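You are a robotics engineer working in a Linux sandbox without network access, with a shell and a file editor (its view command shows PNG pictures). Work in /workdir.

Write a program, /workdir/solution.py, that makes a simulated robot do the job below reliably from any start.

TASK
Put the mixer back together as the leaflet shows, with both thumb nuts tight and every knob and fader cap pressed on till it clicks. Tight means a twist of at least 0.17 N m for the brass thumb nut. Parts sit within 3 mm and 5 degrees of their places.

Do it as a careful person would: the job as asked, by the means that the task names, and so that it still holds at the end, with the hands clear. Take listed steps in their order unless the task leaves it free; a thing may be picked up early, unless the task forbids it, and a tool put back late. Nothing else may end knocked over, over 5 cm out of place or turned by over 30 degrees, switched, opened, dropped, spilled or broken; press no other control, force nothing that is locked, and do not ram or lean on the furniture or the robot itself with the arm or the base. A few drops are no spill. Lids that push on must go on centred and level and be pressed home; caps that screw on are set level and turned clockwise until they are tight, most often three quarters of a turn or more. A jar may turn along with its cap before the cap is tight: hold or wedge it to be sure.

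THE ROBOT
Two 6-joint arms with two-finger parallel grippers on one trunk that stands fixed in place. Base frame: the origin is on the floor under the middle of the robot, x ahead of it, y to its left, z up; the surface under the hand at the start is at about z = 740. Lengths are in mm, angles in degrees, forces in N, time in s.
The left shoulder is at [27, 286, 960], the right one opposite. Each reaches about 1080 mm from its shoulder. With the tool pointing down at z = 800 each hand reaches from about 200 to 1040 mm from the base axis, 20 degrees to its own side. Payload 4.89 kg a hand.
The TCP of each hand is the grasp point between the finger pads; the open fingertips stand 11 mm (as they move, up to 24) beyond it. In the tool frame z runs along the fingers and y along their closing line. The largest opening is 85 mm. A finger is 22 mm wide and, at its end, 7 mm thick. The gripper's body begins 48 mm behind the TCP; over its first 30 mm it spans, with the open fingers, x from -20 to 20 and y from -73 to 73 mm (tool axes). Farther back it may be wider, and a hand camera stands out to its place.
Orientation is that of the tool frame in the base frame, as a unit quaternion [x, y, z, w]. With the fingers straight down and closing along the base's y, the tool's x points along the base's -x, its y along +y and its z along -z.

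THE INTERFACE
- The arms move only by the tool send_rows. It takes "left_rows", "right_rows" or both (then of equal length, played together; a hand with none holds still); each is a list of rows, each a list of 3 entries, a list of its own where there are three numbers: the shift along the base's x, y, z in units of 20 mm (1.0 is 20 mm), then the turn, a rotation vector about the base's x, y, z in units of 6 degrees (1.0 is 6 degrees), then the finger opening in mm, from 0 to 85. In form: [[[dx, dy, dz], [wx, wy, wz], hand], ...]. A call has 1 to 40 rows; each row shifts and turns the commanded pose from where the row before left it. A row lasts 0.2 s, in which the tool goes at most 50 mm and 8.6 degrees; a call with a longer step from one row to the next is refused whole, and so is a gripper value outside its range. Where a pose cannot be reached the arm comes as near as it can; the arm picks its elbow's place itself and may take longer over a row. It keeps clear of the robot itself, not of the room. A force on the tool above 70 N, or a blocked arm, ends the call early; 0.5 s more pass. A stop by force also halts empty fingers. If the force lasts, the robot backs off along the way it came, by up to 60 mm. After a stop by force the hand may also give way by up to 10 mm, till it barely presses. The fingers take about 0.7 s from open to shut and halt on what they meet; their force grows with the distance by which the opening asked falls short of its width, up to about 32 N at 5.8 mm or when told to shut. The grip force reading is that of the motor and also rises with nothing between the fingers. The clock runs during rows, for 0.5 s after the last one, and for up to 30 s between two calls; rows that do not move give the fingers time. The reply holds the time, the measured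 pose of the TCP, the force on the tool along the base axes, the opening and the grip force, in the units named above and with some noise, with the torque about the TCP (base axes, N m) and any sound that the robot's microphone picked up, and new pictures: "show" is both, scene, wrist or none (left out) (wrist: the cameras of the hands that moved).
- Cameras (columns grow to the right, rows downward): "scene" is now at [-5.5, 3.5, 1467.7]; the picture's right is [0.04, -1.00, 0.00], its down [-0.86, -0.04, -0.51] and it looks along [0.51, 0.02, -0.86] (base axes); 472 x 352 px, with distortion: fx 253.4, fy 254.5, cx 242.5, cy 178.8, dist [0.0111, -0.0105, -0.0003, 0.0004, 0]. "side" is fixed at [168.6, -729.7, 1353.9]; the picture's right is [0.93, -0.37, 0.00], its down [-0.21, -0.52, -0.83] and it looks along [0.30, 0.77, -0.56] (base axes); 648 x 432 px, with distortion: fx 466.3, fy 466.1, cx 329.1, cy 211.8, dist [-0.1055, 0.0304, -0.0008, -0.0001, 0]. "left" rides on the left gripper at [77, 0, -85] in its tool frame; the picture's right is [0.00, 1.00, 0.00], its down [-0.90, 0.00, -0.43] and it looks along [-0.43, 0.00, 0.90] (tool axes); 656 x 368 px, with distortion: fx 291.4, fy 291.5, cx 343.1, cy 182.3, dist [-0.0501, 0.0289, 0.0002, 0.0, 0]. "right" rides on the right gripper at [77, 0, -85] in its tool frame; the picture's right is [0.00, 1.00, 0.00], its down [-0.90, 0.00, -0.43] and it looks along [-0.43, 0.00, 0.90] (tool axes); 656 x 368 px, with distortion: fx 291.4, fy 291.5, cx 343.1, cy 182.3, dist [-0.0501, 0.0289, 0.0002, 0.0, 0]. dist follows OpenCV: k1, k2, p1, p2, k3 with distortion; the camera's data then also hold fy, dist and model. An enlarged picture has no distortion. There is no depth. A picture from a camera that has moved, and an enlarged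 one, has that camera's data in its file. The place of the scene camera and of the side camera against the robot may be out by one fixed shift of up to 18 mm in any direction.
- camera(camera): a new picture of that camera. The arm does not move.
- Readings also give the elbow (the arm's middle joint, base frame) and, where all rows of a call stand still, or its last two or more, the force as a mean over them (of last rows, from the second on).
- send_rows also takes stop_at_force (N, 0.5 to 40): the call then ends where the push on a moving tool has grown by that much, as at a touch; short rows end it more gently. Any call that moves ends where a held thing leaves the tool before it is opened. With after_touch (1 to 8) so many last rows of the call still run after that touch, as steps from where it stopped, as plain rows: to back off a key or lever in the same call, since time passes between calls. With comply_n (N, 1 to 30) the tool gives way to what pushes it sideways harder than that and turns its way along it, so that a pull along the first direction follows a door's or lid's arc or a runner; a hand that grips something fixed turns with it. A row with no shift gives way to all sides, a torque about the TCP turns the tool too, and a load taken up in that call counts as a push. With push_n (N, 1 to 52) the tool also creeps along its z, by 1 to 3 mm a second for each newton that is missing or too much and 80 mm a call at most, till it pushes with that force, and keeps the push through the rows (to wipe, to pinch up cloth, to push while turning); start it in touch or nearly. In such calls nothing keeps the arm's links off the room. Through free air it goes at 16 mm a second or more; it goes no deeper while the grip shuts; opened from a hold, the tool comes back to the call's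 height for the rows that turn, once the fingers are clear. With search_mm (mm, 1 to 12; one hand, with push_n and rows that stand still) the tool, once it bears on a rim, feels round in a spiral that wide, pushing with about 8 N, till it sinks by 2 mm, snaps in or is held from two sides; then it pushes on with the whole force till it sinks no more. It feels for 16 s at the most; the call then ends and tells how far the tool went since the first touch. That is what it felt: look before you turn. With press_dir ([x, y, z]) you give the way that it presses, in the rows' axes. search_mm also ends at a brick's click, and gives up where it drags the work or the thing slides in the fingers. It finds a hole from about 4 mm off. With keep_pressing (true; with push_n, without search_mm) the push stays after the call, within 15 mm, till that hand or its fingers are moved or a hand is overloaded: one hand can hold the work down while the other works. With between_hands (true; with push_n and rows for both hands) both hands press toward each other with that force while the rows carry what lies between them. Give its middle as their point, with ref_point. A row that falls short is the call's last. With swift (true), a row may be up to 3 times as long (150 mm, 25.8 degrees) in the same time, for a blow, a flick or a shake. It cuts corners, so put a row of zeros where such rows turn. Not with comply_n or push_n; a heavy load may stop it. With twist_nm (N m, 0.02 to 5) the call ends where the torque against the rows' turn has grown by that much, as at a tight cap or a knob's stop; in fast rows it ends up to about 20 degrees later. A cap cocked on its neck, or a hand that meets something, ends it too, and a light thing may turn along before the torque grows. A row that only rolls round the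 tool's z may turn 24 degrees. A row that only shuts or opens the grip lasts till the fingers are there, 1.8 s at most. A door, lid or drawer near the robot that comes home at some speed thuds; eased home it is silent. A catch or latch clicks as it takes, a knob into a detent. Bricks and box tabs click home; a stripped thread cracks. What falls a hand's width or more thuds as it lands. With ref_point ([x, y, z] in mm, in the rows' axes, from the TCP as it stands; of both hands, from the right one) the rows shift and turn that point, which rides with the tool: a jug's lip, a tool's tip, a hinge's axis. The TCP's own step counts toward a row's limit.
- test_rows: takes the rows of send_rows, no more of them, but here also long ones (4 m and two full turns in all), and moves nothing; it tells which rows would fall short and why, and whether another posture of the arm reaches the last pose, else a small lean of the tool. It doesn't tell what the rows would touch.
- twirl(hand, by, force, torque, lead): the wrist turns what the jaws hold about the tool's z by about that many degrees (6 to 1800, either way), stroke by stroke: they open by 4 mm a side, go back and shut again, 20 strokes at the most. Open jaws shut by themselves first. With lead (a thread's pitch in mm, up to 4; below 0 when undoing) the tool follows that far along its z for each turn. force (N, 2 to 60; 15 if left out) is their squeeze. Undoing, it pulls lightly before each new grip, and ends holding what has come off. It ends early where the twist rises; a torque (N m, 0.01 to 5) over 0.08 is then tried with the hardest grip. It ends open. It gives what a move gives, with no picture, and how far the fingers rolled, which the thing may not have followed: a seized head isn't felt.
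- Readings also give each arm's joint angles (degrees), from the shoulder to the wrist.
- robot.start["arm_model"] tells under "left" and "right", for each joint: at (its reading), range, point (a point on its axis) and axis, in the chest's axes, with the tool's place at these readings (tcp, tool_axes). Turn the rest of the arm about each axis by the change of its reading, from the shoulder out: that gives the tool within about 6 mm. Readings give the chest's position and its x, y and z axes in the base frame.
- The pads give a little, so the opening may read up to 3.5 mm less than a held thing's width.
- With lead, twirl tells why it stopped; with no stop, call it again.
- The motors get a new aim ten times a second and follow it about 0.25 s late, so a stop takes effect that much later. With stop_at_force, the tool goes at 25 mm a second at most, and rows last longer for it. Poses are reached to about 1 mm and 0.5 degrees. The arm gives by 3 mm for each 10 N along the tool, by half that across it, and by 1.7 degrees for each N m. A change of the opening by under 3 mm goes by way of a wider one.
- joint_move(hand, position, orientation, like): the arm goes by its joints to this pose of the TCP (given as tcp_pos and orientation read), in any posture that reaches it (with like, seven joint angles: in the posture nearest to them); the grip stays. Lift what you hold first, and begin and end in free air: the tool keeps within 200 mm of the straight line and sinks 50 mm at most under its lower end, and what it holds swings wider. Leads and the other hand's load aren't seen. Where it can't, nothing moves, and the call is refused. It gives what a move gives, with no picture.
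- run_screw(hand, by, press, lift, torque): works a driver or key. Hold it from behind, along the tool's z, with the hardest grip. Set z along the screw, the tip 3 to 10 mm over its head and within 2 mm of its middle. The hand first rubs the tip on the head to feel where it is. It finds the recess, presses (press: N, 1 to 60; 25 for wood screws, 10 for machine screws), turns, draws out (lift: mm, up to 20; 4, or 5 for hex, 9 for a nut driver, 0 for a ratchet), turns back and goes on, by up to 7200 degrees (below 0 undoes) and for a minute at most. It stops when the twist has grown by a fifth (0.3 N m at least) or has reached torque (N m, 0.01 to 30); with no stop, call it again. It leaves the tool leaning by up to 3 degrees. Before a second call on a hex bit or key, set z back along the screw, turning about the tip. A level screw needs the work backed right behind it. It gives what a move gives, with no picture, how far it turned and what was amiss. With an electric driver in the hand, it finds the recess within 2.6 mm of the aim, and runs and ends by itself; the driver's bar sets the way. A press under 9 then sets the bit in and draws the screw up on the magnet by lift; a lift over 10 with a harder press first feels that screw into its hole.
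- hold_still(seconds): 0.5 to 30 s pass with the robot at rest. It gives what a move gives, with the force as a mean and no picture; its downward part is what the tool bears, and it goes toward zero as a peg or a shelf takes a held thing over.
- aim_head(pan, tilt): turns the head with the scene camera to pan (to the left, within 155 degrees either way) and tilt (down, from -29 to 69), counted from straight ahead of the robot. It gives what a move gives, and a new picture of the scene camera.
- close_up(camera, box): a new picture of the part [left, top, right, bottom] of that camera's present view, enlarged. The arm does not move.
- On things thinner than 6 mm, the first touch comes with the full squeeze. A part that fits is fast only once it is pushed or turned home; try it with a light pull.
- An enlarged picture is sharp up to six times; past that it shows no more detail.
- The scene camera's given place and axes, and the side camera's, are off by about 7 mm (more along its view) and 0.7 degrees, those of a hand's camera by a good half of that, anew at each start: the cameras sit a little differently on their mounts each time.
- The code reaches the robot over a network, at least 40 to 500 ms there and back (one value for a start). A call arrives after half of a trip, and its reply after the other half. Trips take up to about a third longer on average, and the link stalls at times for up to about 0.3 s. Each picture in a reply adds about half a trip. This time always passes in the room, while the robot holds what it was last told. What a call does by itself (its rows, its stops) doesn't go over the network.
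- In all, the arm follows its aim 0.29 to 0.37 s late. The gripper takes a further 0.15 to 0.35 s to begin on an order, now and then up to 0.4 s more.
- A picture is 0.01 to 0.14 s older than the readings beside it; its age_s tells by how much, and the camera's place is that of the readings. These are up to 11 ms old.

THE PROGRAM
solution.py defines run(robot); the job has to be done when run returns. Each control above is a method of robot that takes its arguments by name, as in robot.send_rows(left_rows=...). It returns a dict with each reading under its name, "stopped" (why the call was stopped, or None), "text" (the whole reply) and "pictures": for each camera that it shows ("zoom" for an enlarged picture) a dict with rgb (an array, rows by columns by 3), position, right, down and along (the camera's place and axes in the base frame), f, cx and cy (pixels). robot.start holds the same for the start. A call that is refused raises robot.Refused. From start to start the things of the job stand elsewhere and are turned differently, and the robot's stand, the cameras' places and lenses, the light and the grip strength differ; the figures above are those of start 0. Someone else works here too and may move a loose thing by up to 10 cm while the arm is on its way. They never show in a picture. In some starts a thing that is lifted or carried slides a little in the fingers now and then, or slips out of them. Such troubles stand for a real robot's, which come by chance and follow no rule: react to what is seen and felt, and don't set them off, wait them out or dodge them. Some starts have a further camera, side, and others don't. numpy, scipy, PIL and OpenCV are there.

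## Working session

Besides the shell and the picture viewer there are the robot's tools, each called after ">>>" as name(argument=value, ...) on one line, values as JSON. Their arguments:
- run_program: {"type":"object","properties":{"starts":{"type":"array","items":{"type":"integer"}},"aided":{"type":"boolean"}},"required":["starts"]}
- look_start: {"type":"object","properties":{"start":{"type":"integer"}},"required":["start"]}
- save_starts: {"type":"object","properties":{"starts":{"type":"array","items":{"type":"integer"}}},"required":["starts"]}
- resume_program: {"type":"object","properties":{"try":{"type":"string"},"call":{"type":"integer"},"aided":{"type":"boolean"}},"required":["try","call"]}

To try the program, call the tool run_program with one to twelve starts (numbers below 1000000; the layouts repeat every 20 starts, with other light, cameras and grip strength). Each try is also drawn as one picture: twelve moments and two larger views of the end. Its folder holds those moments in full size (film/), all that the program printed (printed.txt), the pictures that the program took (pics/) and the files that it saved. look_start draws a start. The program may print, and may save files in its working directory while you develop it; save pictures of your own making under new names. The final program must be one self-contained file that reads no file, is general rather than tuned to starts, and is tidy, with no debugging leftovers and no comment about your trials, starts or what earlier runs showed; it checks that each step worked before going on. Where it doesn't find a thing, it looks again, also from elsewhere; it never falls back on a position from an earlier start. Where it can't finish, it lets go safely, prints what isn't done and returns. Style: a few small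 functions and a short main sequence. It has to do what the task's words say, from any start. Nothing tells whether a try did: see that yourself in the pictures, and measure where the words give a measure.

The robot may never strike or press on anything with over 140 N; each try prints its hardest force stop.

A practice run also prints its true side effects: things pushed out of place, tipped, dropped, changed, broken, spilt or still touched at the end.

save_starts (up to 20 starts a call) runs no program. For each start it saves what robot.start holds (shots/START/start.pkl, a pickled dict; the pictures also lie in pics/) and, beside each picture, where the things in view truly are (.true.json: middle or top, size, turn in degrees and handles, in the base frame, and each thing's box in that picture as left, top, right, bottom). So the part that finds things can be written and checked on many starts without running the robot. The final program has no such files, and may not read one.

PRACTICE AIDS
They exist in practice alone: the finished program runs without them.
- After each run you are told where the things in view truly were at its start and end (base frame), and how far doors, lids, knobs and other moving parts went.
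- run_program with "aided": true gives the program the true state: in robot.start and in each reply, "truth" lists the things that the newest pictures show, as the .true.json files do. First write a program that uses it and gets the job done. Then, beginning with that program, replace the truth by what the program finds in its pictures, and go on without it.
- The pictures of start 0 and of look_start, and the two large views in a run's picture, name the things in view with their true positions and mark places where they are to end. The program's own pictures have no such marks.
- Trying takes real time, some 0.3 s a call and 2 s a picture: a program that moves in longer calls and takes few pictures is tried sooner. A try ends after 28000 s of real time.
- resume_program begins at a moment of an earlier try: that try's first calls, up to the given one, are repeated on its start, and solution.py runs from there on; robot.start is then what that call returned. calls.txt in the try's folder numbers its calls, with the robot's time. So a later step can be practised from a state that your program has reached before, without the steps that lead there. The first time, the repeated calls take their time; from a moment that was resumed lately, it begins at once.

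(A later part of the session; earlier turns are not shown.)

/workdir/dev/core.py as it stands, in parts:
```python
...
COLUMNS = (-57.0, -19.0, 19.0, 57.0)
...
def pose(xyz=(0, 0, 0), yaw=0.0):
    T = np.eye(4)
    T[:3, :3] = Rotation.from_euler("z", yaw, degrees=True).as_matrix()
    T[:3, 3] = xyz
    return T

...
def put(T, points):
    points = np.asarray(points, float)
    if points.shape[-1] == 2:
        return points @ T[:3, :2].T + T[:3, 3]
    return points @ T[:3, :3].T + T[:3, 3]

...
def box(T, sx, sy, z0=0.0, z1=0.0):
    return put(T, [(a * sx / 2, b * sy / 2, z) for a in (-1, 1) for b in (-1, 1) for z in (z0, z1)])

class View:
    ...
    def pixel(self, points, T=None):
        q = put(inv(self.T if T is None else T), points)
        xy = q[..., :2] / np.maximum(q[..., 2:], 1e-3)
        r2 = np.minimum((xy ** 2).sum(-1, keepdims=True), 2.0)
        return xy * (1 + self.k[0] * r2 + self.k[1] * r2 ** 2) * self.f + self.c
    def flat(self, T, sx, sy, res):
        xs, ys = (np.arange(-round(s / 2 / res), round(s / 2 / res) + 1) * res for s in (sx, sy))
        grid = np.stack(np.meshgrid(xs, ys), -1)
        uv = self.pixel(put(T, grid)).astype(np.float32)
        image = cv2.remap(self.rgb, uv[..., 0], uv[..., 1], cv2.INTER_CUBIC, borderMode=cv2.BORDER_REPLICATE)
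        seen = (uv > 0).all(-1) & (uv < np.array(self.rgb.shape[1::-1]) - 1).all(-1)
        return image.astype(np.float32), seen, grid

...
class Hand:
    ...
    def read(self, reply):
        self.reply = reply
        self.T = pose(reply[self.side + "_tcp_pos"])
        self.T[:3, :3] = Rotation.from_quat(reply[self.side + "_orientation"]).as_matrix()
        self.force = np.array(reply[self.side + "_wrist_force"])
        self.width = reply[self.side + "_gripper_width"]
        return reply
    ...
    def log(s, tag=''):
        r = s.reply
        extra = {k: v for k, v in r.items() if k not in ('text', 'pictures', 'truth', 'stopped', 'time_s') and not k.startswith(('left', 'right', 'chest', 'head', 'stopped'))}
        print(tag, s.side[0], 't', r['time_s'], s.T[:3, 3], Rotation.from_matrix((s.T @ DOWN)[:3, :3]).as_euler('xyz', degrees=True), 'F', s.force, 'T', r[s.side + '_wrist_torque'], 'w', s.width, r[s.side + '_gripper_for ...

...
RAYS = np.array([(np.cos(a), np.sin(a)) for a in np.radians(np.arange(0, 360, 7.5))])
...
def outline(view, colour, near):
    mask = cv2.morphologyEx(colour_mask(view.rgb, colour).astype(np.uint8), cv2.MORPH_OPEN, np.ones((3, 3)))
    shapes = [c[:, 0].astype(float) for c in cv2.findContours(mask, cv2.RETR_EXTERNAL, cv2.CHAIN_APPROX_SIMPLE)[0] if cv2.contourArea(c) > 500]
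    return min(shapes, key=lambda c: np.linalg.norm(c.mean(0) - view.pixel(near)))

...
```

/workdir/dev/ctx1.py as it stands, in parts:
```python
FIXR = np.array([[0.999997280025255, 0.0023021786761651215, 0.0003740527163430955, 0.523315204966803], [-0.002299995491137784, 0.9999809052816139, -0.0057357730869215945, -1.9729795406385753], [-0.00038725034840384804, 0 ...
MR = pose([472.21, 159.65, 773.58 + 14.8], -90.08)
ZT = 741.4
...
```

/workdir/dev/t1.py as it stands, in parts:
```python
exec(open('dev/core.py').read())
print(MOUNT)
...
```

>>> resume_program(try="009_start1", call=131, aided=true)

```text
start 1: the program ran to its end; ended at 460 s after 83 calls; force stops 0; side effects: none; picture: runs/010_start1/film.png
truly, at the start (base frame, mm): open mixer middle [475.0, 160.0, 770.0], turned -90.0 degrees; mixer faceplate middle [440.0, 388.0, 751.0], turned -89.0 degrees; brass thumb nut middle [543.0, -203.0, 747.0], turned 125.0 degrees; brass thumb nut middle [386.0, -29.0, 747.0], turned -71.0 degrees; red mixer knob middle [431.0, -4.0, 749.0], turned -133.0 degrees; red mixer knob middle [525.0, -61.0, 749.0], turned 16.0 degrees; red mixer knob middle [409.0, -97.0, 749.0], turned 3.0 degrees; red mixer knob middle [596.0, 13.0, 749.0], turned -102.0 degrees; blue mixer knob middle [271.0, 192.0, 749.0], turned 20.0 degrees; blue mixer knob middle [594.0, -23.0, 749.0], turned 103.0 degrees; blue mixer knob middle [570.0, -112.0, 749.0], turned -117.0 degrees; blue mixer knob middle [311.0, 147.0, 749.0], turned -119.0 degrees; green mixer knob middle [642.0, 111.0, 749.0], turned 155.0 degrees; green mixer knob middle [471.0, -74.0, 749.0], turned 6.0 degrees; green mixer knob middle [491.0, -135.0, 749.0], turned -54.0 degrees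; green mixer knob middle [311.0, -149.0, 749.0], turned -126.0 degrees
truly, at the end (base frame, mm): open mixer middle [475.0, 160.0, 770.0], turned -90.0 degrees; mixer faceplate middle [475.0, 160.0, 795.0], turned -90.0 degrees; brass thumb nut middle [543.0, -203.0, 747.0], turned 125.0 degrees; brass thumb nut middle [363.0, 160.0, 794.0], turned -87.0 degrees; red mixer knob middle [550.0, 103.0, 797.0], turned -97.0 degrees; red mixer knob middle [550.0, 141.0, 797.0], turned -76.0 degrees; red mixer knob middle [337.0, -43.0, 749.0], turned -2.0 degrees; red mixer knob middle [596.0, 13.0, 749.0], turned -102.0 degrees; blue mixer knob middle [271.0, 192.0, 749.0], turned 20.0 degrees; blue mixer knob middle [594.0, -23.0, 749.0], turned 103.0 degrees; blue mixer knob middle [570.0, -112.0, 749.0], turned -117.0 degrees; blue mixer knob middle [311.0, 147.0, 749.0], turned -119.0 degrees; green mixer knob middle [642.0, 111.0, 749.0], turned 155.0 degrees; green mixer knob middle [471.0, -74.0, 749.0], turned 6.0 degrees; green mixer knob middle [491.0, -135.0, 749.0], turned -54.0 degrees; green mixer knob middle [311.0, -149.0, 749.0], turned -126.0 degrees
9 mean -0.02
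part [523.95 -61.   741.4 ][0.  0.  9.2]
settle 2 1.35
low r t 398.1 [522.8 -61.7 767.8] [ 0.03  0.11 30.27] F [-0.7  0.3  0.6] T [-0.01, 0.0, 0.0] w 40.3 0.1  
shut r t 399.7 [522.8 -61.7 767.9] [ 0.03  0.11 30.27] F [ 1.  -0.5  0.1] T [0.0, 0.01, 0.02] w 16.9 29.0  
G0 [-1.4   0.01 26.5 ][-179.99    0.11 -158.93]
up r t 400.9 [522.1 -60.6 787.7] [ 0.03  0.11 30.27] F [ 0.3 -0.1  0.1] T [0.0, 0.02, -0.02] w 16.9 29.3  
outline [-0.47 -0.08] rms mm 0.97 mean -0.65
G [-0.93  0.1  26.5 ][-179.98    0.11 -154.71]
settle 2 0.3
over r t 407.4 [549.4 141.3 830.5] [ -0.18   0.29 -64.84] F [0.7 0.7 0. ] T [0.0, -0.03, 0.0] w 16.9 28.7  
touch r t 408.8 [549.8 140.1 828. ] [ -0.18   0.29 -64.84] F [0.5 0.4 0.5] T [-0.04, -0.02, -0.04] w 16.9 28.4 stopped in row 3 (right hand): the force on the tool changed by as much as was asked; the commanded pose now l 
part [ 1.16  1.47 13.12][-0.27  0.07 -0.05]
press r t 410.1 [549.2 141.6 827.1] [ -0.09   0.35 -64.84] F [0.2 1.6 1.3] T [0.06, 0.0, -0.01] w 16.9 29.0  
   part [-0.39  0.9  12.22][-0.21  0.17 -0.05] 
press r t 411.5 [549.  142.9 824.4] [ -0.09   0.35 -64.68] F [-0.7  4.   0.6] T [0.09, 0.03, 0.02] w 16.9 29.1  
   part [-1.69  0.7   9.52][-0.21  0.17  0.11] 
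press r t 412.9 [548.7 142.7 824. ] [ -0.09   0.35 -64.68] F [-1.6  7.   0.6] T [0.15, 0.03, -0.01] w 16.9 28.6  
   part [-1.49  0.4   9.12][-0.21  0.17  0.11] 
press r t 414.2 [548.8 142.8 822.1] [ -0.09   0.35 -64.68] F [-0.9  4.5  1.4] T [0.09, 0.04, -0.02] w 16.9 28.5  
   part [-1.59  0.5   7.22][-0.21  0.17  0.11] 
press r t 415.6 [548.7 143.1 820.8] [ -0.22   0.13 -64.68] F [0.7 1.1 1. ] T [0.01, 0.0, 0.02] w 16.9 29.0  
   part [-1.77  0.39  5.92][-0.23 -0.09  0.11] 
press r t 417.0 [548.7 143.  820.2] [ -0.12   0.19 -64.68] F [0.  2.7 0.5] T [0.1, 0.02, 0.01] w 16.9 27.8  
   part [-1.71  0.42  5.32][-0.17  0.01  0.11] 
press r t 418.4 [549.  142.9 818.5] [ -0.12   0.19 -64.68] F [-0.6  2.   0.9] T [0.08, -0.04, 0.01] w 16.9 28.5  
   part [-1.61  0.72  3.62][-0.17  0.01  0.11] 
press r t 419.7 [548.7 142.9 817.1] [ -0.12   0.19 -64.68] F [-1.3  2.5  1.2] T [0.04, 0.02, 0.01] w 16.9 28.7  
   part [-1.61  0.42  2.22][-0.17  0.01  0.11] 
press r t 421.1 [548.9 143.5 816.1] [ -0.12   0.19 -64.68] F [-1.6  3.7  2.6] T [0.07, -0.02, -0.03] w 16.9 28.9  {'heard': 'snap'}
   part [-2.21  0.62  1.22][-0.17  0.01  0.11]  heard: snap
open r t 423.4 [548.8 143.5 816.1] [ -0.12   0.19 -64.84] F [-0.4 -0.2  0.3] T [0.0, -0.01, 0.01] w 24.6 0.0
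```

```bash
cd /workdir; cut -c1-200 runs/010_start1/printed.txt | grep -v '^press' | head -24;  grep '^press' runs/010_start1/printed.txt | head -9 | cut -c1-200; python3 - <<'EOF'
import pickle,cv2,numpy as np
S=pickle.load(open('runs/010_start1/shots.pkl','rb'))
print([s['tag'] for s in S])
ims=[s['pic']['rgb'][20:350,150:510,::-1] for s in S]
cv2.imwrite('pics/a.png',np.vstack([np.hstack(ims[i:i+4]) for i in range(0,20,4)]))
EOF
```

```text
outline [ 0.84 -0.08] rms mm 0.11 mean 0.0
part [429.84  -4.08 741.4 ][   0.     0.  -134.7]
settle 2 0.8
low r t 364.0 [430.6  -4.3 768.5] [ -0.06   0.1  -60.  ] F [ 0.1 -0.2 -0.6] T [-0.01, 0.03, 0.0] w 40.3 0.0  
shut r t 365.4 [430.6  -4.3 768.4] [ -0.06   0.1  -60.  ] F [ 0.1 -0.2 -0.5] T [0.02, 0.05, 0.02] w 17.7 28.7  
G0 [ 0.53 -0.52 27.  ][-179.89   -0.03 -105.3 ]
up r t 366.6 [430.7  -4.  788.2] [ -0.06   0.1  -60.  ] F [-0.1  0.2 -0.4] T [0.0, 0.0, 0.02] w 17.7 28.7  
outline [ 0.56 -0.25] rms mm 0.42 mean -0.08
G [ 0.62 -1.13 27.  ][-179.89   -0.02 -108.98]
settle 3 1.47
over r t 372.9 [548.2 103.7 831.7] [ -0.09  -0.13 -19.34] F [-0.5 -0.3  0.5] T [0.04, 0.01, -0.04] w 17.7 29.1  
touch r t 374.7 [548.2 102.6 826.7] [  0.15  -0.21 -19.34] F [2.5 0.3 1.9] T [0.04, -0.04, 0.01] w 17.7 29.0 stopped in row 5 (right hand): the force on the tool changed by as much as was asked; the c
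part [ 0.77 -1.28 11.31][ 0.36  0.1  -0.28]
   part [ 1.12 -1.27 11.31][ 0.38  0.21 -0.28] 
   part [ 0.92 -0.87 10.61][ 0.38  0.21 -0.28] 
   part [ 0.52 -0.47  7.61][ 0.38  0.21 -0.28] 
   part [ 0.61 -0.35  6.01][ 0.41  0.44 -0.28] 
   part [ 0.51 -0.32  4.71][ 0.26  0.23 -0.28] 
   part [ 0.71 -0.42  2.31][ 0.26  0.23 -0.28] 
   part [ 0.11 -0.02  1.11][ 0.26  0.23 -0.28]  heard: snap
   part [ 0.13 -0.02  0.91][ 0.49  0.19 -0.28] 
   part [0.04 0.04 0.91][ 0.6   0.17 -0.28] 
open r t 390.0 [549.4 103.3 816.3] [  0.4   -0.28 -19.34] F [-0.7 -0.3  0. ] T [0.04, 0.01, 0.02] w 24.5 0.1  
outline [ 0.95 -0.  ] rms mm 0.09 mean -0.02
press r t 376.1 [548.2 102.2 826.7] [  0.26  -0.19 -19.34] F [3.6 2.1 3.3] T [0.07, -0.13, 0.03] w 17.7 29.0  
press r t 377.5 [548.6 102.4 826. ] [  0.26  -0.19 -19.34] F [1.9 2.8 6.2] T [0.13, -0.07, 0.01] w 17.7 28.6  
press r t 378.8 [549.  102.8 823. ] [  0.26  -0.19 -19.34] F [4.7 5.4 0.9] T [0.14, -0.1, 0.01] w 17.7 29.3  
press r t 380.2 [549.1 102.6 821.4] [  0.49  -0.15 -19.34] F [6.1 5.9 3.4] T [0.15, -0.13, 0.0] w 17.7 28.9  
press r t 381.6 [549.2 102.8 820.1] [  0.25  -0.07 -19.34] F [4.1 4.7 1.1] T [0.09, -0.09, -0.02] w 17.7 28.6  
press r t 382.9 [549.1 102.6 817.7] [  0.25  -0.07 -19.34] F [2.8 4.6 0.4] T [0.08, -0.09, 0.05] w 17.7 28.7  
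press r t 384.3 [549.5 103.2 816.5] [  0.25  -0.07 -19.34] F [4.5 6.4 2.7] T [0.09, -0.1, -0.01] w 17.7 29.2  {'heard': 'snap'}
press r t 385.7 [549.4 103.2 816.3] [  0.28  -0.3  -19.34] F [5.5 5.1 3.3] T [0.06, -0.1, 0.02] w 17.7 28.6  
press r t 387.1 [549.4 103.3 816.3] [  0.3   -0.41 -19.34] F [5.1 5.  5.9] T [0.05, -0.09, 0.02] w 17.1 29.0  
['shape red', 'shape red', 'shape red', 'shape red', 'red', 'held red', 'pressed', 'left', 'red', 'held red', 'pressed', 'left', 'lever', 'lever', 'lever', 'lever', 'lever', 'lever', 'lever', 'lever']
```

View /workdir/pics/a.png

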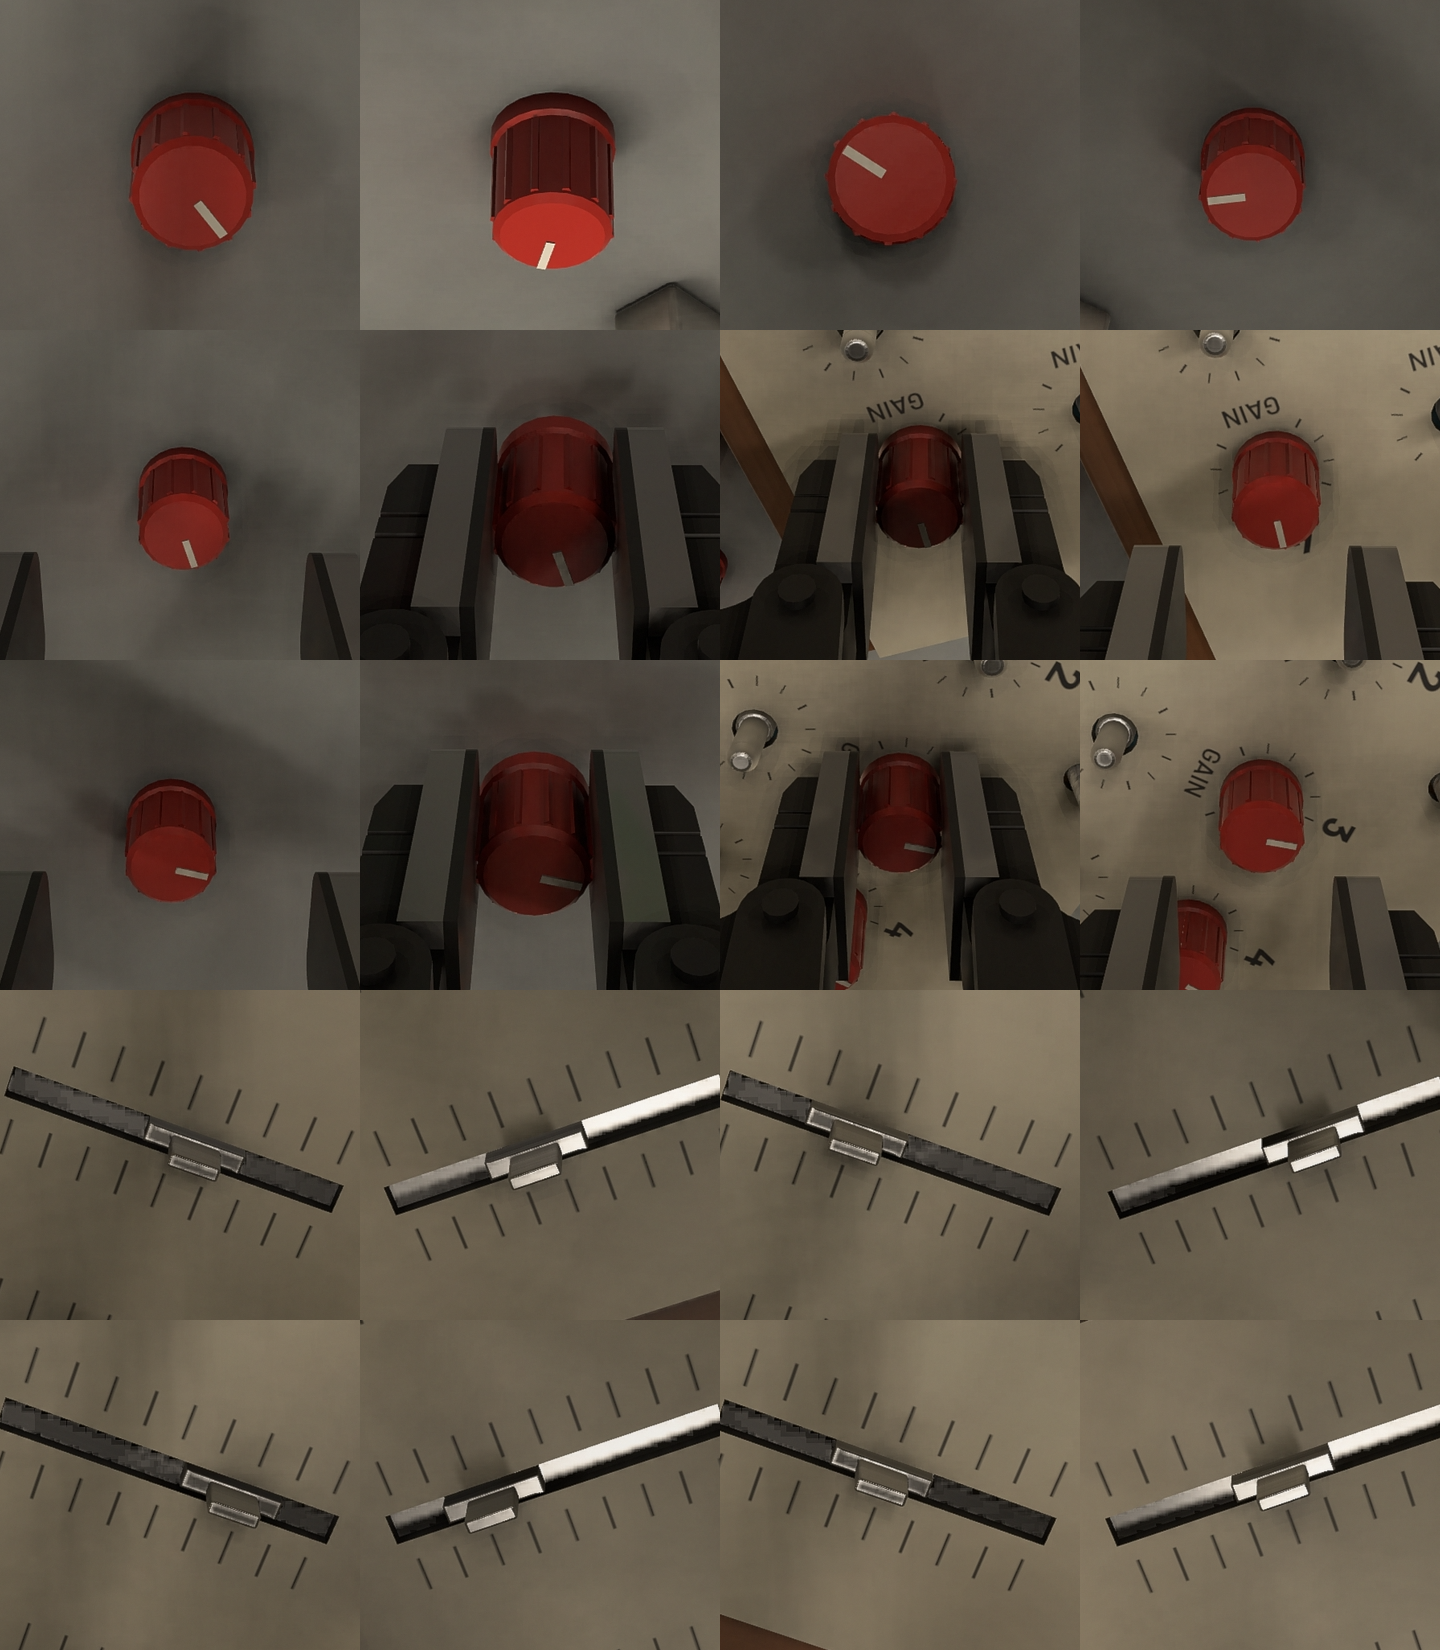

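```bash
cd /workdir; cat > dev/t2.py <<'EOF'
exec(open('dev/core.py').read()); exec(open('dev/ctx1.py').read())
S=pickle.load(open('runs/009_start1/shots.pkl','rb'))+pickle.load(open('runs/010_start1/shots.pkl','rb'))
def multi(tag,colour,xy,model,x0):
    vs=[View(s['pic'],FIXR) for s in S if s['tag']==tag][-4:]
    ex=[(outline(v,colour,np.r_[xy,750])@RAYS.T).max(0)+0.5 for v in vs]
    def res(x): return np.concatenate([(v.pixel(put(pose([x[0],x[1],ZT],x[2]),model(*x[3:])))@RAYS.T).max(0)-e for v,e in zip(vs,ex)])
    r=least_squares(res,np.r_[xy,x0],loss='soft_l1'); print(tag,r.x,np.sqrt(np.mean(r.fun**2))); return vs,r.x
ring=lambda r,z:np.array([(r*np.cos(a),r*np.sin(a),z) for a in np.radians(np.arange(0,360,10))])
vk,xk=multi('shape red','red',(429,-4),lambda r0,z0,r1,z1,r2,z2:np.vstack([ring(r0,z0),ring(r0,z0+3),ring(r1,z1),ring(r2,z2)]),[0,8.5,0,8.2,17,7.3,18])
multi('shape brass','brass',(384,-29),lambda r0,z0,z1,r2,z2:np.vstack([ring(r0,z0),ring(r0,z1),ring(r2,z2)]),[0,12,5,13,11,14])
def capm(a,b,z0,h): 
    e=0.8; return np.vstack([box(np.eye(4),a-2*e,b,z0+e,h-e),box(np.eye(4),a,b-2*e,z0+e,h-e),box(np.eye(4),a-2*e,b-2*e,z0,h)])
vc,xc=multi('shape orange','orange',(329,-76),capm,[10,14,24,0,18])
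def bar(v,T,z,sign,size=16):
    im,_,grid=v.flat(T@pose([0,0,z]),size,size,0.1); g=np.log(im.min(-1)+5) if sign>0 else -np.log(im.max(-1)+5)
    ok=np.linalg.norm(grid,axis=-1)<(7.6 if sign>0 else 6.3)
    m=(g>(np.median(g[ok])+np.percentile(g[ok],98))/2)&ok
    n,l,st,ce=cv2.connectedComponentsWithStats(m.astype(np.uint8)); p=grid[l==1+st[1:,4].argmax()]
    w,e=np.linalg.eigh(np.cov(p.T)); return p.mean(0),np.sqrt(12*w),np.degrees(np.arctan2(e[1,1],e[0,1]))%180
for z in (17,18,19):
    print('knob',z,[tuple(np.round(np.hstack(bar(v,pose([xk[0],xk[1],ZT]),z,1)),1).tolist()) for v in vk])
for z in (16,17,18):
    print('cap',z,[tuple(np.round(np.hstack(bar(v,pose([xc[0],xc[1],ZT],xc[2]),z,-1)),1).tolist()) for v in vc])
lv=[View(s['pic'],FIXR) for s in S if s['tag']=='lever']
rows=[]
for z in (7,9,11):
    rows.append(np.hstack([v.flat(MR@pose([COLUMNS[k//2],-66,z]),12,40,0.1)[0][::-1] for k,v in enumerate(lv)]))
im=np.hstack([np.vstack(rows)]).clip(0,255).astype(np.uint8)[...,::-1].copy()
for k in range(3):
    for y in range(0,401,50): cv2.putText(im,str(-46-y/10),(0,k*401+y+4),0,0.35,(0,255,255),1); cv2.line(im,(40,k*401+y),(970,k*401+y),(0,120,255),1) if y%100==0 else 0
cv2.imwrite('pics/a.png',im)
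EOF
python3 dev/t2.py
```

```text
shape red [429.81  -4.23   0.23   8.53  -1.34   8.41  15.74   6.8   16.29] 1.5337013058180058
shape brass [385.43 -29.14   0.59  12.64   3.58  11.99  10.64  12.87] 1.8626655437465243
shape orange [325.38 -75.38   8.6   13.02  23.86  -1.32  15.11] 1.6793605419300253
knob 17 [(3.0, -3.3, 1.3, 5.9, 137.3), (4.2, -2.7, 6.0, 11.8, 60.2), (3.0, -2.4, 1.3, 6.0, 137.0), (3.1, -2.6, 1.3, 5.9, 137.5)]
knob 18 [(2.9, -2.9, 1.3, 5.9, 137.4), (3.8, -2.3, 6.6, 13.7, 59.9), (3.0, -2.4, 1.3, 5.9, 137.2), (2.8, -2.8, 1.3, 5.9, 137.0)]
knob 19 [(2.8, -2.5, 1.3, 5.8, 137.3), (3.3, -2.0, 7.3, 14.3, 59.7), (3.0, -2.4, 1.3, 5.9, 137.4), (2.5, -3.0, 1.3, 5.9, 137.4)]
cap 16 [(0.1, 0.1, 1.4, 11.0, 0.0), (-1.0, 0.1, 1.4, 10.5, 179.9), (-0.0, 0.3, 1.4, 10.8, 179.6), (-0.3, -0.1, 1.3, 11.1, 179.9)]
cap 17 [(0.1, 0.5, 1.4, 10.9, 179.6), (-1.7, 0.4, 1.4, 9.0, 179.9), (-0.0, 0.3, 1.3, 10.8, 179.6), (-0.6, -0.3, 1.3, 10.9, 179.9)]
cap 18 [(0.2, 0.9, 1.4, 10.8, 179.9), (-2.5, 0.6, 1.3, 7.5, 179.8), (0.0, 0.3, 1.3, 10.7, 179.6), (-0.9, -0.5, 1.3, 10.9, 179.8)]
```

View /workdir/pics/a.png

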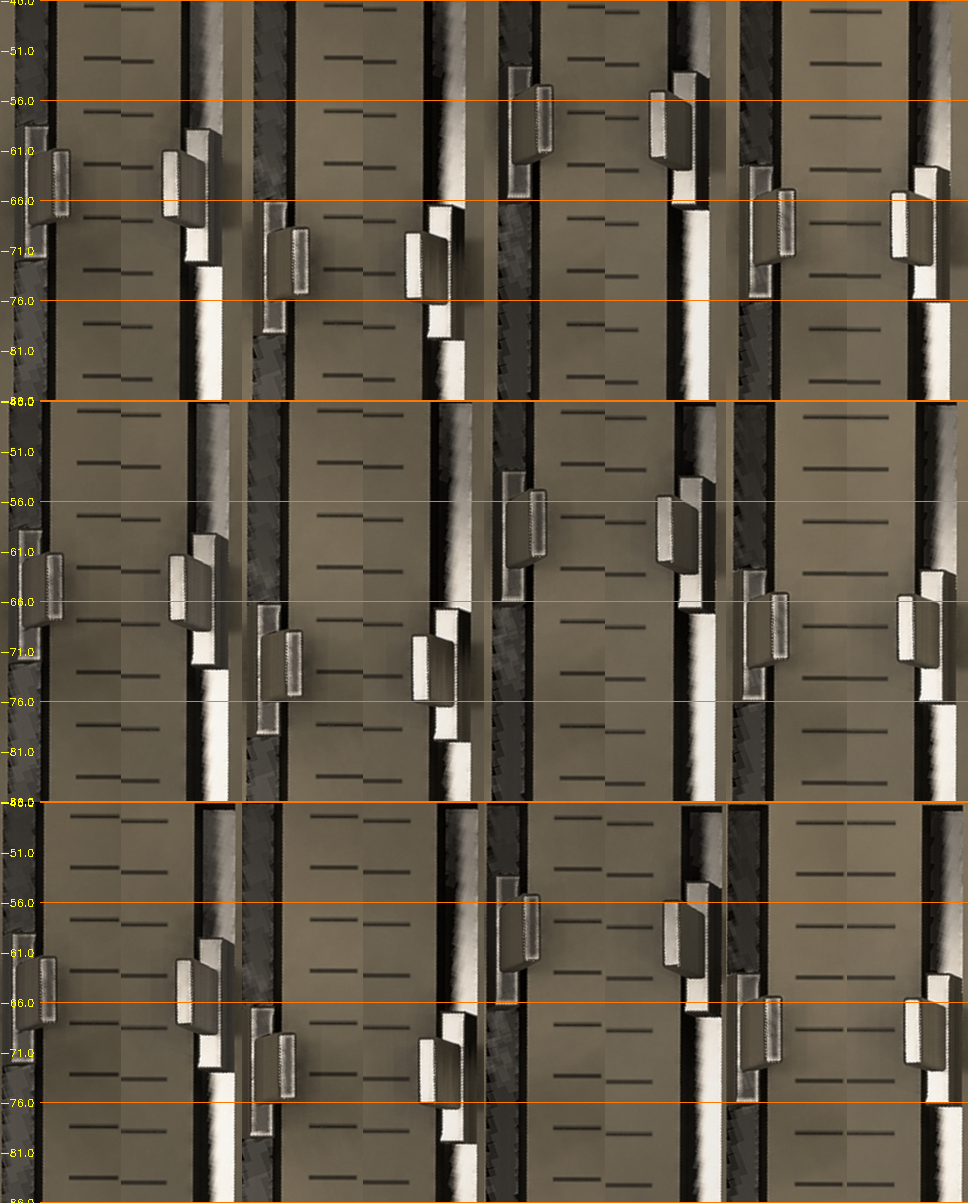

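```bash
cd /workdir; ls; ls dev runs; cat dev/core.py
```

```text
dev
pics
runs
shots
solution.py
start0
dev:
ba1.py
ba2.py
base.py
core.py
ctx1.py
geo1.py
geo2.py
mont.py
sheet.py
t1.py
t2.py

runs:
002_start3
003_start0
004_start0
005_start0
006_start1
006_start10
006_start11
006_start12
006_start2
006_start3
006_start4
006_start5
006_start6
006_start7
006_start8
006_start9
007_start1
008_start1
009_start1
010_start1
import cv2
import numpy as np
from scipy.optimize import least_squares
from scipy.spatial.transform import Rotation
import pickle, json
np.set_printoptions(suppress=True, linewidth=170, precision=2)

TABLE = 740.0
COLUMNS = (-57.0, -19.0, 19.0, 57.0)
SHAFTS = np.array([(x, y) for y in (76.5, 43.5, 10.5) for x in COLUMNS])
STUDS = np.array([(0.0, 110.5), (0.0, -110.5)])
HOLES = np.vstack([SHAFTS, STUDS])
PADS = np.array([(-72.4 + 38.13 * i, -82.9 + 46.55 * j) for j in range(5) for i in range(4)])

def pose(xyz=(0, 0, 0), yaw=0.0):
    T = np.eye(4)
    T[:3, :3] = Rotation.from_euler("z", yaw, degrees=True).as_matrix()
    T[:3, 3] = xyz
    return T

def twist(v):
    T = pose(v[:3])
    T[:3, :3] = Rotation.from_rotvec(v[3:6], degrees=True).as_matrix()
    return T

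inv = np.linalg.inv
DOWN = np.diag([-1.0, 1.0, -1.0, 1.0])
MOUNT = twist([77, 0, -85, 0, -25.55, 0]) @ pose(yaw=90)

def put(T, points):
    points = np.asarray(points, float)
    if points.shape[-1] == 2:
        return points @ T[:3, :2].T + T[:3, 3]
    return points @ T[:3, :3].T + T[:3, 3]

def yaw_of(T):
    return np.degrees(np.arctan2(T[1, 0], T[0, 0]))

def tool(xyz, yaw=0.0, lean=0.0):
    return pose(xyz, yaw) @ twist([0, 0, 0, 0, -lean, 0]) @ DOWN

def wrap(a, period=360.0):
    return (a + period / 2) % period - period / 2

def box(T, sx, sy, z0=0.0, z1=0.0):
    return put(T, [(a * sx / 2, b * sy / 2, z) for a in (-1, 1) for b in (-1, 1) for z in (z0, z1)])

class View:
    def __init__(self, picture, fix=np.eye(4)):
        self.rgb = picture["rgb"]
        self.given = pose(picture["position"])
        axes = np.array([picture["right"], picture["down"], picture["along"]]).T
        self.given[:3, :3] = Rotation.from_matrix(axes).as_matrix()
        self.f, self.c = picture["f"], np.array([picture["cx"], picture["cy"]])
        self.k = picture.get("dist", (0, 0))
        self.T = self.given @ fix
    def pixel(self, points, T=None):
        q = put(inv(self.T if T is None else T), points)
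        xy = q[..., :2] / np.maximum(q[..., 2:], 1e-3)
        r2 = np.minimum((xy ** 2).sum(-1, keepdims=True), 2.0)
        return xy * (1 + self.k[0] * r2 + self.k[1] * r2 ** 2) * self.f + self.c
    def flat(self, T, sx, sy, res):
        xs, ys = (np.arange(-round(s / 2 / res), round(s / 2 / res) + 1) * res for s in (sx, sy))
        grid = np.stack(np.meshgrid(xs, ys), -1)
        uv = self.pixel(put(T, grid)).astype(np.float32)
        image = cv2.remap(self.rgb, uv[..., 0], uv[..., 1], cv2.INTER_CUBIC, borderMode=cv2.BORDER_REPLICATE)
        seen = (uv > 0).all(-1) & (uv < np.array(self.rgb.shape[1::-1]) - 1).all(-1)
        return image.astype(np.float32), seen, grid

SHOTS = []
class Hand:
    def __init__(self, robot, side, lens=None):
        self.robot, self.side = robot, side
        self.fix = np.eye(4)
        self.lens = View(lens or robot.start["pictures"][side])
        self.read(robot.start)
        self.opening = min(85.0, self.width)
    def read(self, reply):
        self.reply = reply
        self.T = pose(reply[self.side + "_tcp_pos"])
        self.T[:3, :3] = Rotation.from_quat(reply[self.side + "_orientation"]).as_matrix()
        self.force = np.array(reply[self.side + "_wrist_force"])
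        self.width = reply[self.side + "_gripper_width"]
        return reply
    def send(self, rows, **options):
        return self.read(self.robot.send_rows(**{self.side + "_rows": rows}, **options))
    def move(self, goal=None, opening=None, step=45.0, rest=0, **options):
        goal = self.T if goal is None else goal
        if opening is not None:
            self.opening = float(opening)
        shift = goal[:3, 3] - self.T[:3, 3]
        turn = Rotation.from_matrix(goal[:3, :3] @ self.T[:3, :3].T).as_rotvec(degrees=True)
        n = int(max(1, np.ceil(np.linalg.norm(shift) / step), np.ceil(np.linalg.norm(turn) / 8.4)))
        rows = [[list(shift / n / 20), list(turn / n / 6), self.opening]] * n + [[[0, 0, 0], [0, 0, 0], self.opening]] * rest
        for i in range(0, len(rows), 40):
            if self.send(rows[i:i + 40], **options)["stopped"]:
                break
        return self.reply
    def settle(self, goal, tol=0.4, tries=6):
        for i in range(tries):
            self.move(goal)
            off = np.linalg.norm((self.T - goal)[:2, 3])
            if off < tol: break
        print('settle', i + 1, round(off, 2))
    def look(self, points, tag=''):
        uv = self.lens.pixel(points, self.T @ MOUNT @ self.fix)
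        size = np.array(self.lens.rgb.shape[1::-1])
        lo, hi = np.clip(uv.min(0), 0, size - 20), np.clip(uv.max(0), 20, size)
        reply = self.robot.close_up(camera=self.side, box=[int(v) for v in (*lo, *hi)])
        SHOTS.append(dict(tag=tag, side=self.side, pic=reply["pictures"]["zoom"], T=self.T, w=self.width, fix=self.fix))
        return View(reply["pictures"]["zoom"], self.fix)
    def log(s, tag=''):
        r = s.reply
        extra = {k: v for k, v in r.items() if k not in ('text', 'pictures', 'truth', 'stopped', 'time_s') and not k.startswith(('left', 'right', 'chest', 'head', 'stopped'))}
        print(tag, s.side[0], 't', r['time_s'], s.T[:3, 3], Rotation.from_matrix((s.T @ DOWN)[:3, :3]).as_euler('xyz', degrees=True), 'F', s.force, 'T', r[s.side + '_wrist_torque'], 'w', s.width, r[s.side + '_gripper_force'], (r['stopped'] or '')[:110], extra or '')

def viewpoint(target, yaw, distance, lean=0.0):
    T = tool((0, 0, 0), yaw, lean)
    T[:3, 3] = np.asarray(target) - put(T @ MOUNT, np.array([0, -0.12, 1]) * distance)
    return T

def blur(image, sigma):
    return cv2.GaussianBlur(image, (0, 0), sigma)

def peak(score, grid, near, radius):
    masked = np.where(np.linalg.norm(grid - near, axis=-1) < radius, score, -np.inf)
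    i, j = np.unravel_index(masked.argmax(), masked.shape)
    if not (0 < i < score.shape[0] - 1 and 0 < j < score.shape[1] - 1) or score[i, j] < score[i - 1:i + 2, j - 1:j + 2].max():
        return near, 0.0
    vertex = lambda a, b, c: 0.5 * (a - c) / min(a - 2 * b + c, -1e-9)
    res = grid[0, 1, 0] - grid[0, 0, 0]
    return grid[i, j] + res * np.array([vertex(*score[i, j - 1:j + 2]), vertex(*score[i - 1:i + 2, j])]), score[i, j]

def ring_kernel(radius, res, edge=0.6):
    n = int((radius + 3 * edge) / res)
    r = np.hypot(*np.mgrid[-n:n + 1, -n:n + 1]) * res - radius
    k = r * np.exp(-0.5 * (r / edge) ** 2)
    k[k > 0] /= k[k > 0].sum()
    k[k < 0] /= -k[k < 0].sum()
    return k.astype(np.float32)

def plate_marks(view, T, reach):
    image, seen, grid = view.flat(T, 160, 250, 0.3)
    grey = np.log(image[..., :2].mean(-1) + 10)
    scores = [cv2.filter2D(grey, -1, ring_kernel(r, 0.3)) * cv2.erode(seen.astype(np.uint8), np.ones((35, 35))) for r in (4.75, 3.8)]
    found = [peak(scores[i >= 12], grid, p, reach) for i, p in enumerate(HOLES)]
    return [(p, view.pixel(put(T, q))) for p, (q, s) in zip(HOLES, found) if s > 0.12]

def board_marks(view, T, reach):
    image, seen, grid = view.flat(T, 180, 240, 0.3)
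    yellow = np.log(image[..., 0] + 15) - 0.5 * np.log(image[..., 2] + 15)
    score = (blur(yellow, 5) - blur(yellow, 10)) * cv2.erode(seen.astype(np.uint8), np.ones((25, 25)))
    found = [peak(score, grid, p, reach) for p in PADS]
    return [(p, view.pixel(put(T, q))) for p, (q, s) in zip(PADS, found) if s > 0.04]

def fit(sights, T, free=(0, 1, 5), calibrate=False):
    free = list(free)
    def unpack(x):
        v = np.zeros(6); v[free] = x[:len(free)]
        return T @ twist(v), twist(x[len(free):]) if calibrate else None
    def errors(x):
        P, fix = unpack(x)
        return np.concatenate([(view.pixel(put(P, [m[0] for m in marks]), view.given @ fix if calibrate else None) - [m[1] for m in marks]).ravel() for view, marks in sights if marks])
    best = least_squares(errors, np.zeros(len(free) + 6 * calibrate), loss="soft_l1", f_scale=0.5)
    best = least_squares(errors, best.x, loss="cauchy", f_scale=0.5)
    e = np.linalg.norm(best.fun.reshape(-1, 2), axis=1)
    print('fit', len(e), 'inl', (e < 1.5).sum(), 'med', np.median(e).round(2), best.x)
    return unpack(best.x)

def thing(r, name):
    return [t for t in r['truth'] if name in t['name']]
def dump():
    pickle.dump(SHOTS, open('shots.pkl', 'wb'))
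def show(T):
    return str(T[:3, 3]) + str(Rotation.from_matrix(T[:3, :3]).as_euler('xyz', degrees=True))

def barrel(radius, height, top=None, bevel=0.8):
    top = top or radius
    rings = ((radius, 0), (top, height - bevel), (top - bevel, height))
    return np.array([(r * np.cos(a), r * np.sin(a), z) for r, z in rings for a in np.radians(np.arange(0, 360, 10))])
BODY = {"knob": barrel(8.5, 18, 8.2), "nut": np.vstack([barrel(12.1, 9) + [0, 0, 5], barrel(6.5, 5)]), "cap": box(np.eye(4), 14, 24, 0, 18)}
HUES = {"red": (0, 13), "orange": (22, 10), "brass": (44, 13), "green": (130, 35), "blue": (218, 22)}
RAYS = np.array([(np.cos(a), np.sin(a)) for a in np.radians(np.arange(0, 360, 7.5))])

def colour_mask(rgb, colour):
    image = blur(rgb.astype(np.float32), 1.0)
    plain = image[(np.ptp(image, axis=-1) < 0.3 * image.max(-1)) & (image.max(-1) > 40)]
    grey = np.median(plain, axis=0)
    hsv = cv2.cvtColor(image / grey.astype(np.float32), cv2.COLOR_RGB2HSV)
    hue, spread = HUES[colour]
    return (abs(wrap(hsv[..., 0] - hue)) < spread) & (hsv[..., 1] > 0.4) & (hsv[..., 2] > 0.15)

def outline(view, colour, near):
    mask = cv2.morphologyEx(colour_mask(view.rgb, colour).astype(np.uint8), cv2.MORPH_OPEN, np.ones((3, 3)))
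    shapes = [c[:, 0].astype(float) for c in cv2.findContours(mask, cv2.RETR_EXTERNAL, cv2.CHAIN_APPROX_SIMPLE)[0] if cv2.contourArea(c) > 500]
    return min(shapes, key=lambda c: np.linalg.norm(c.mean(0) - view.pixel(near)))

def fit_outline(view, edge, body, T, free):
    free = list(free); extent = (edge @ RAYS.T).max(0) + 0.5
    def at(x):
        v = np.zeros(6); v[free] = x
        return T @ twist(v)
    best = least_squares(lambda x: (view.pixel(put(at(x), body)) @ RAYS.T).max(0) - extent, np.zeros(len(free)), loss="soft_l1")
    scale = np.linalg.norm(T[:3, 3] - view.T[:3, 3]) / view.f
    print('outline', best.x, 'rms mm', round(np.sqrt(np.mean(best.fun ** 2)) * scale, 2), 'mean', round(best.fun.mean() * scale, 2))
    return at(best.x)

def pointer(view, T):
    image, _, grid = view.flat(T @ pose([0, 0, 18]), 16, 16, 0.2)
    r = np.linalg.norm(grid, axis=-1); pale = image.min(-1); ring = (r > 2.5) & (r < 7)
    w = np.clip(pale - (np.median(pale[ring]) + pale[ring].max()) / 2, 0, None) * ring
    c = (grid * w[..., None]).sum((0, 1))
    return T @ pose(yaw=np.degrees(np.arctan2(c[1], c[0])) - 90)
```

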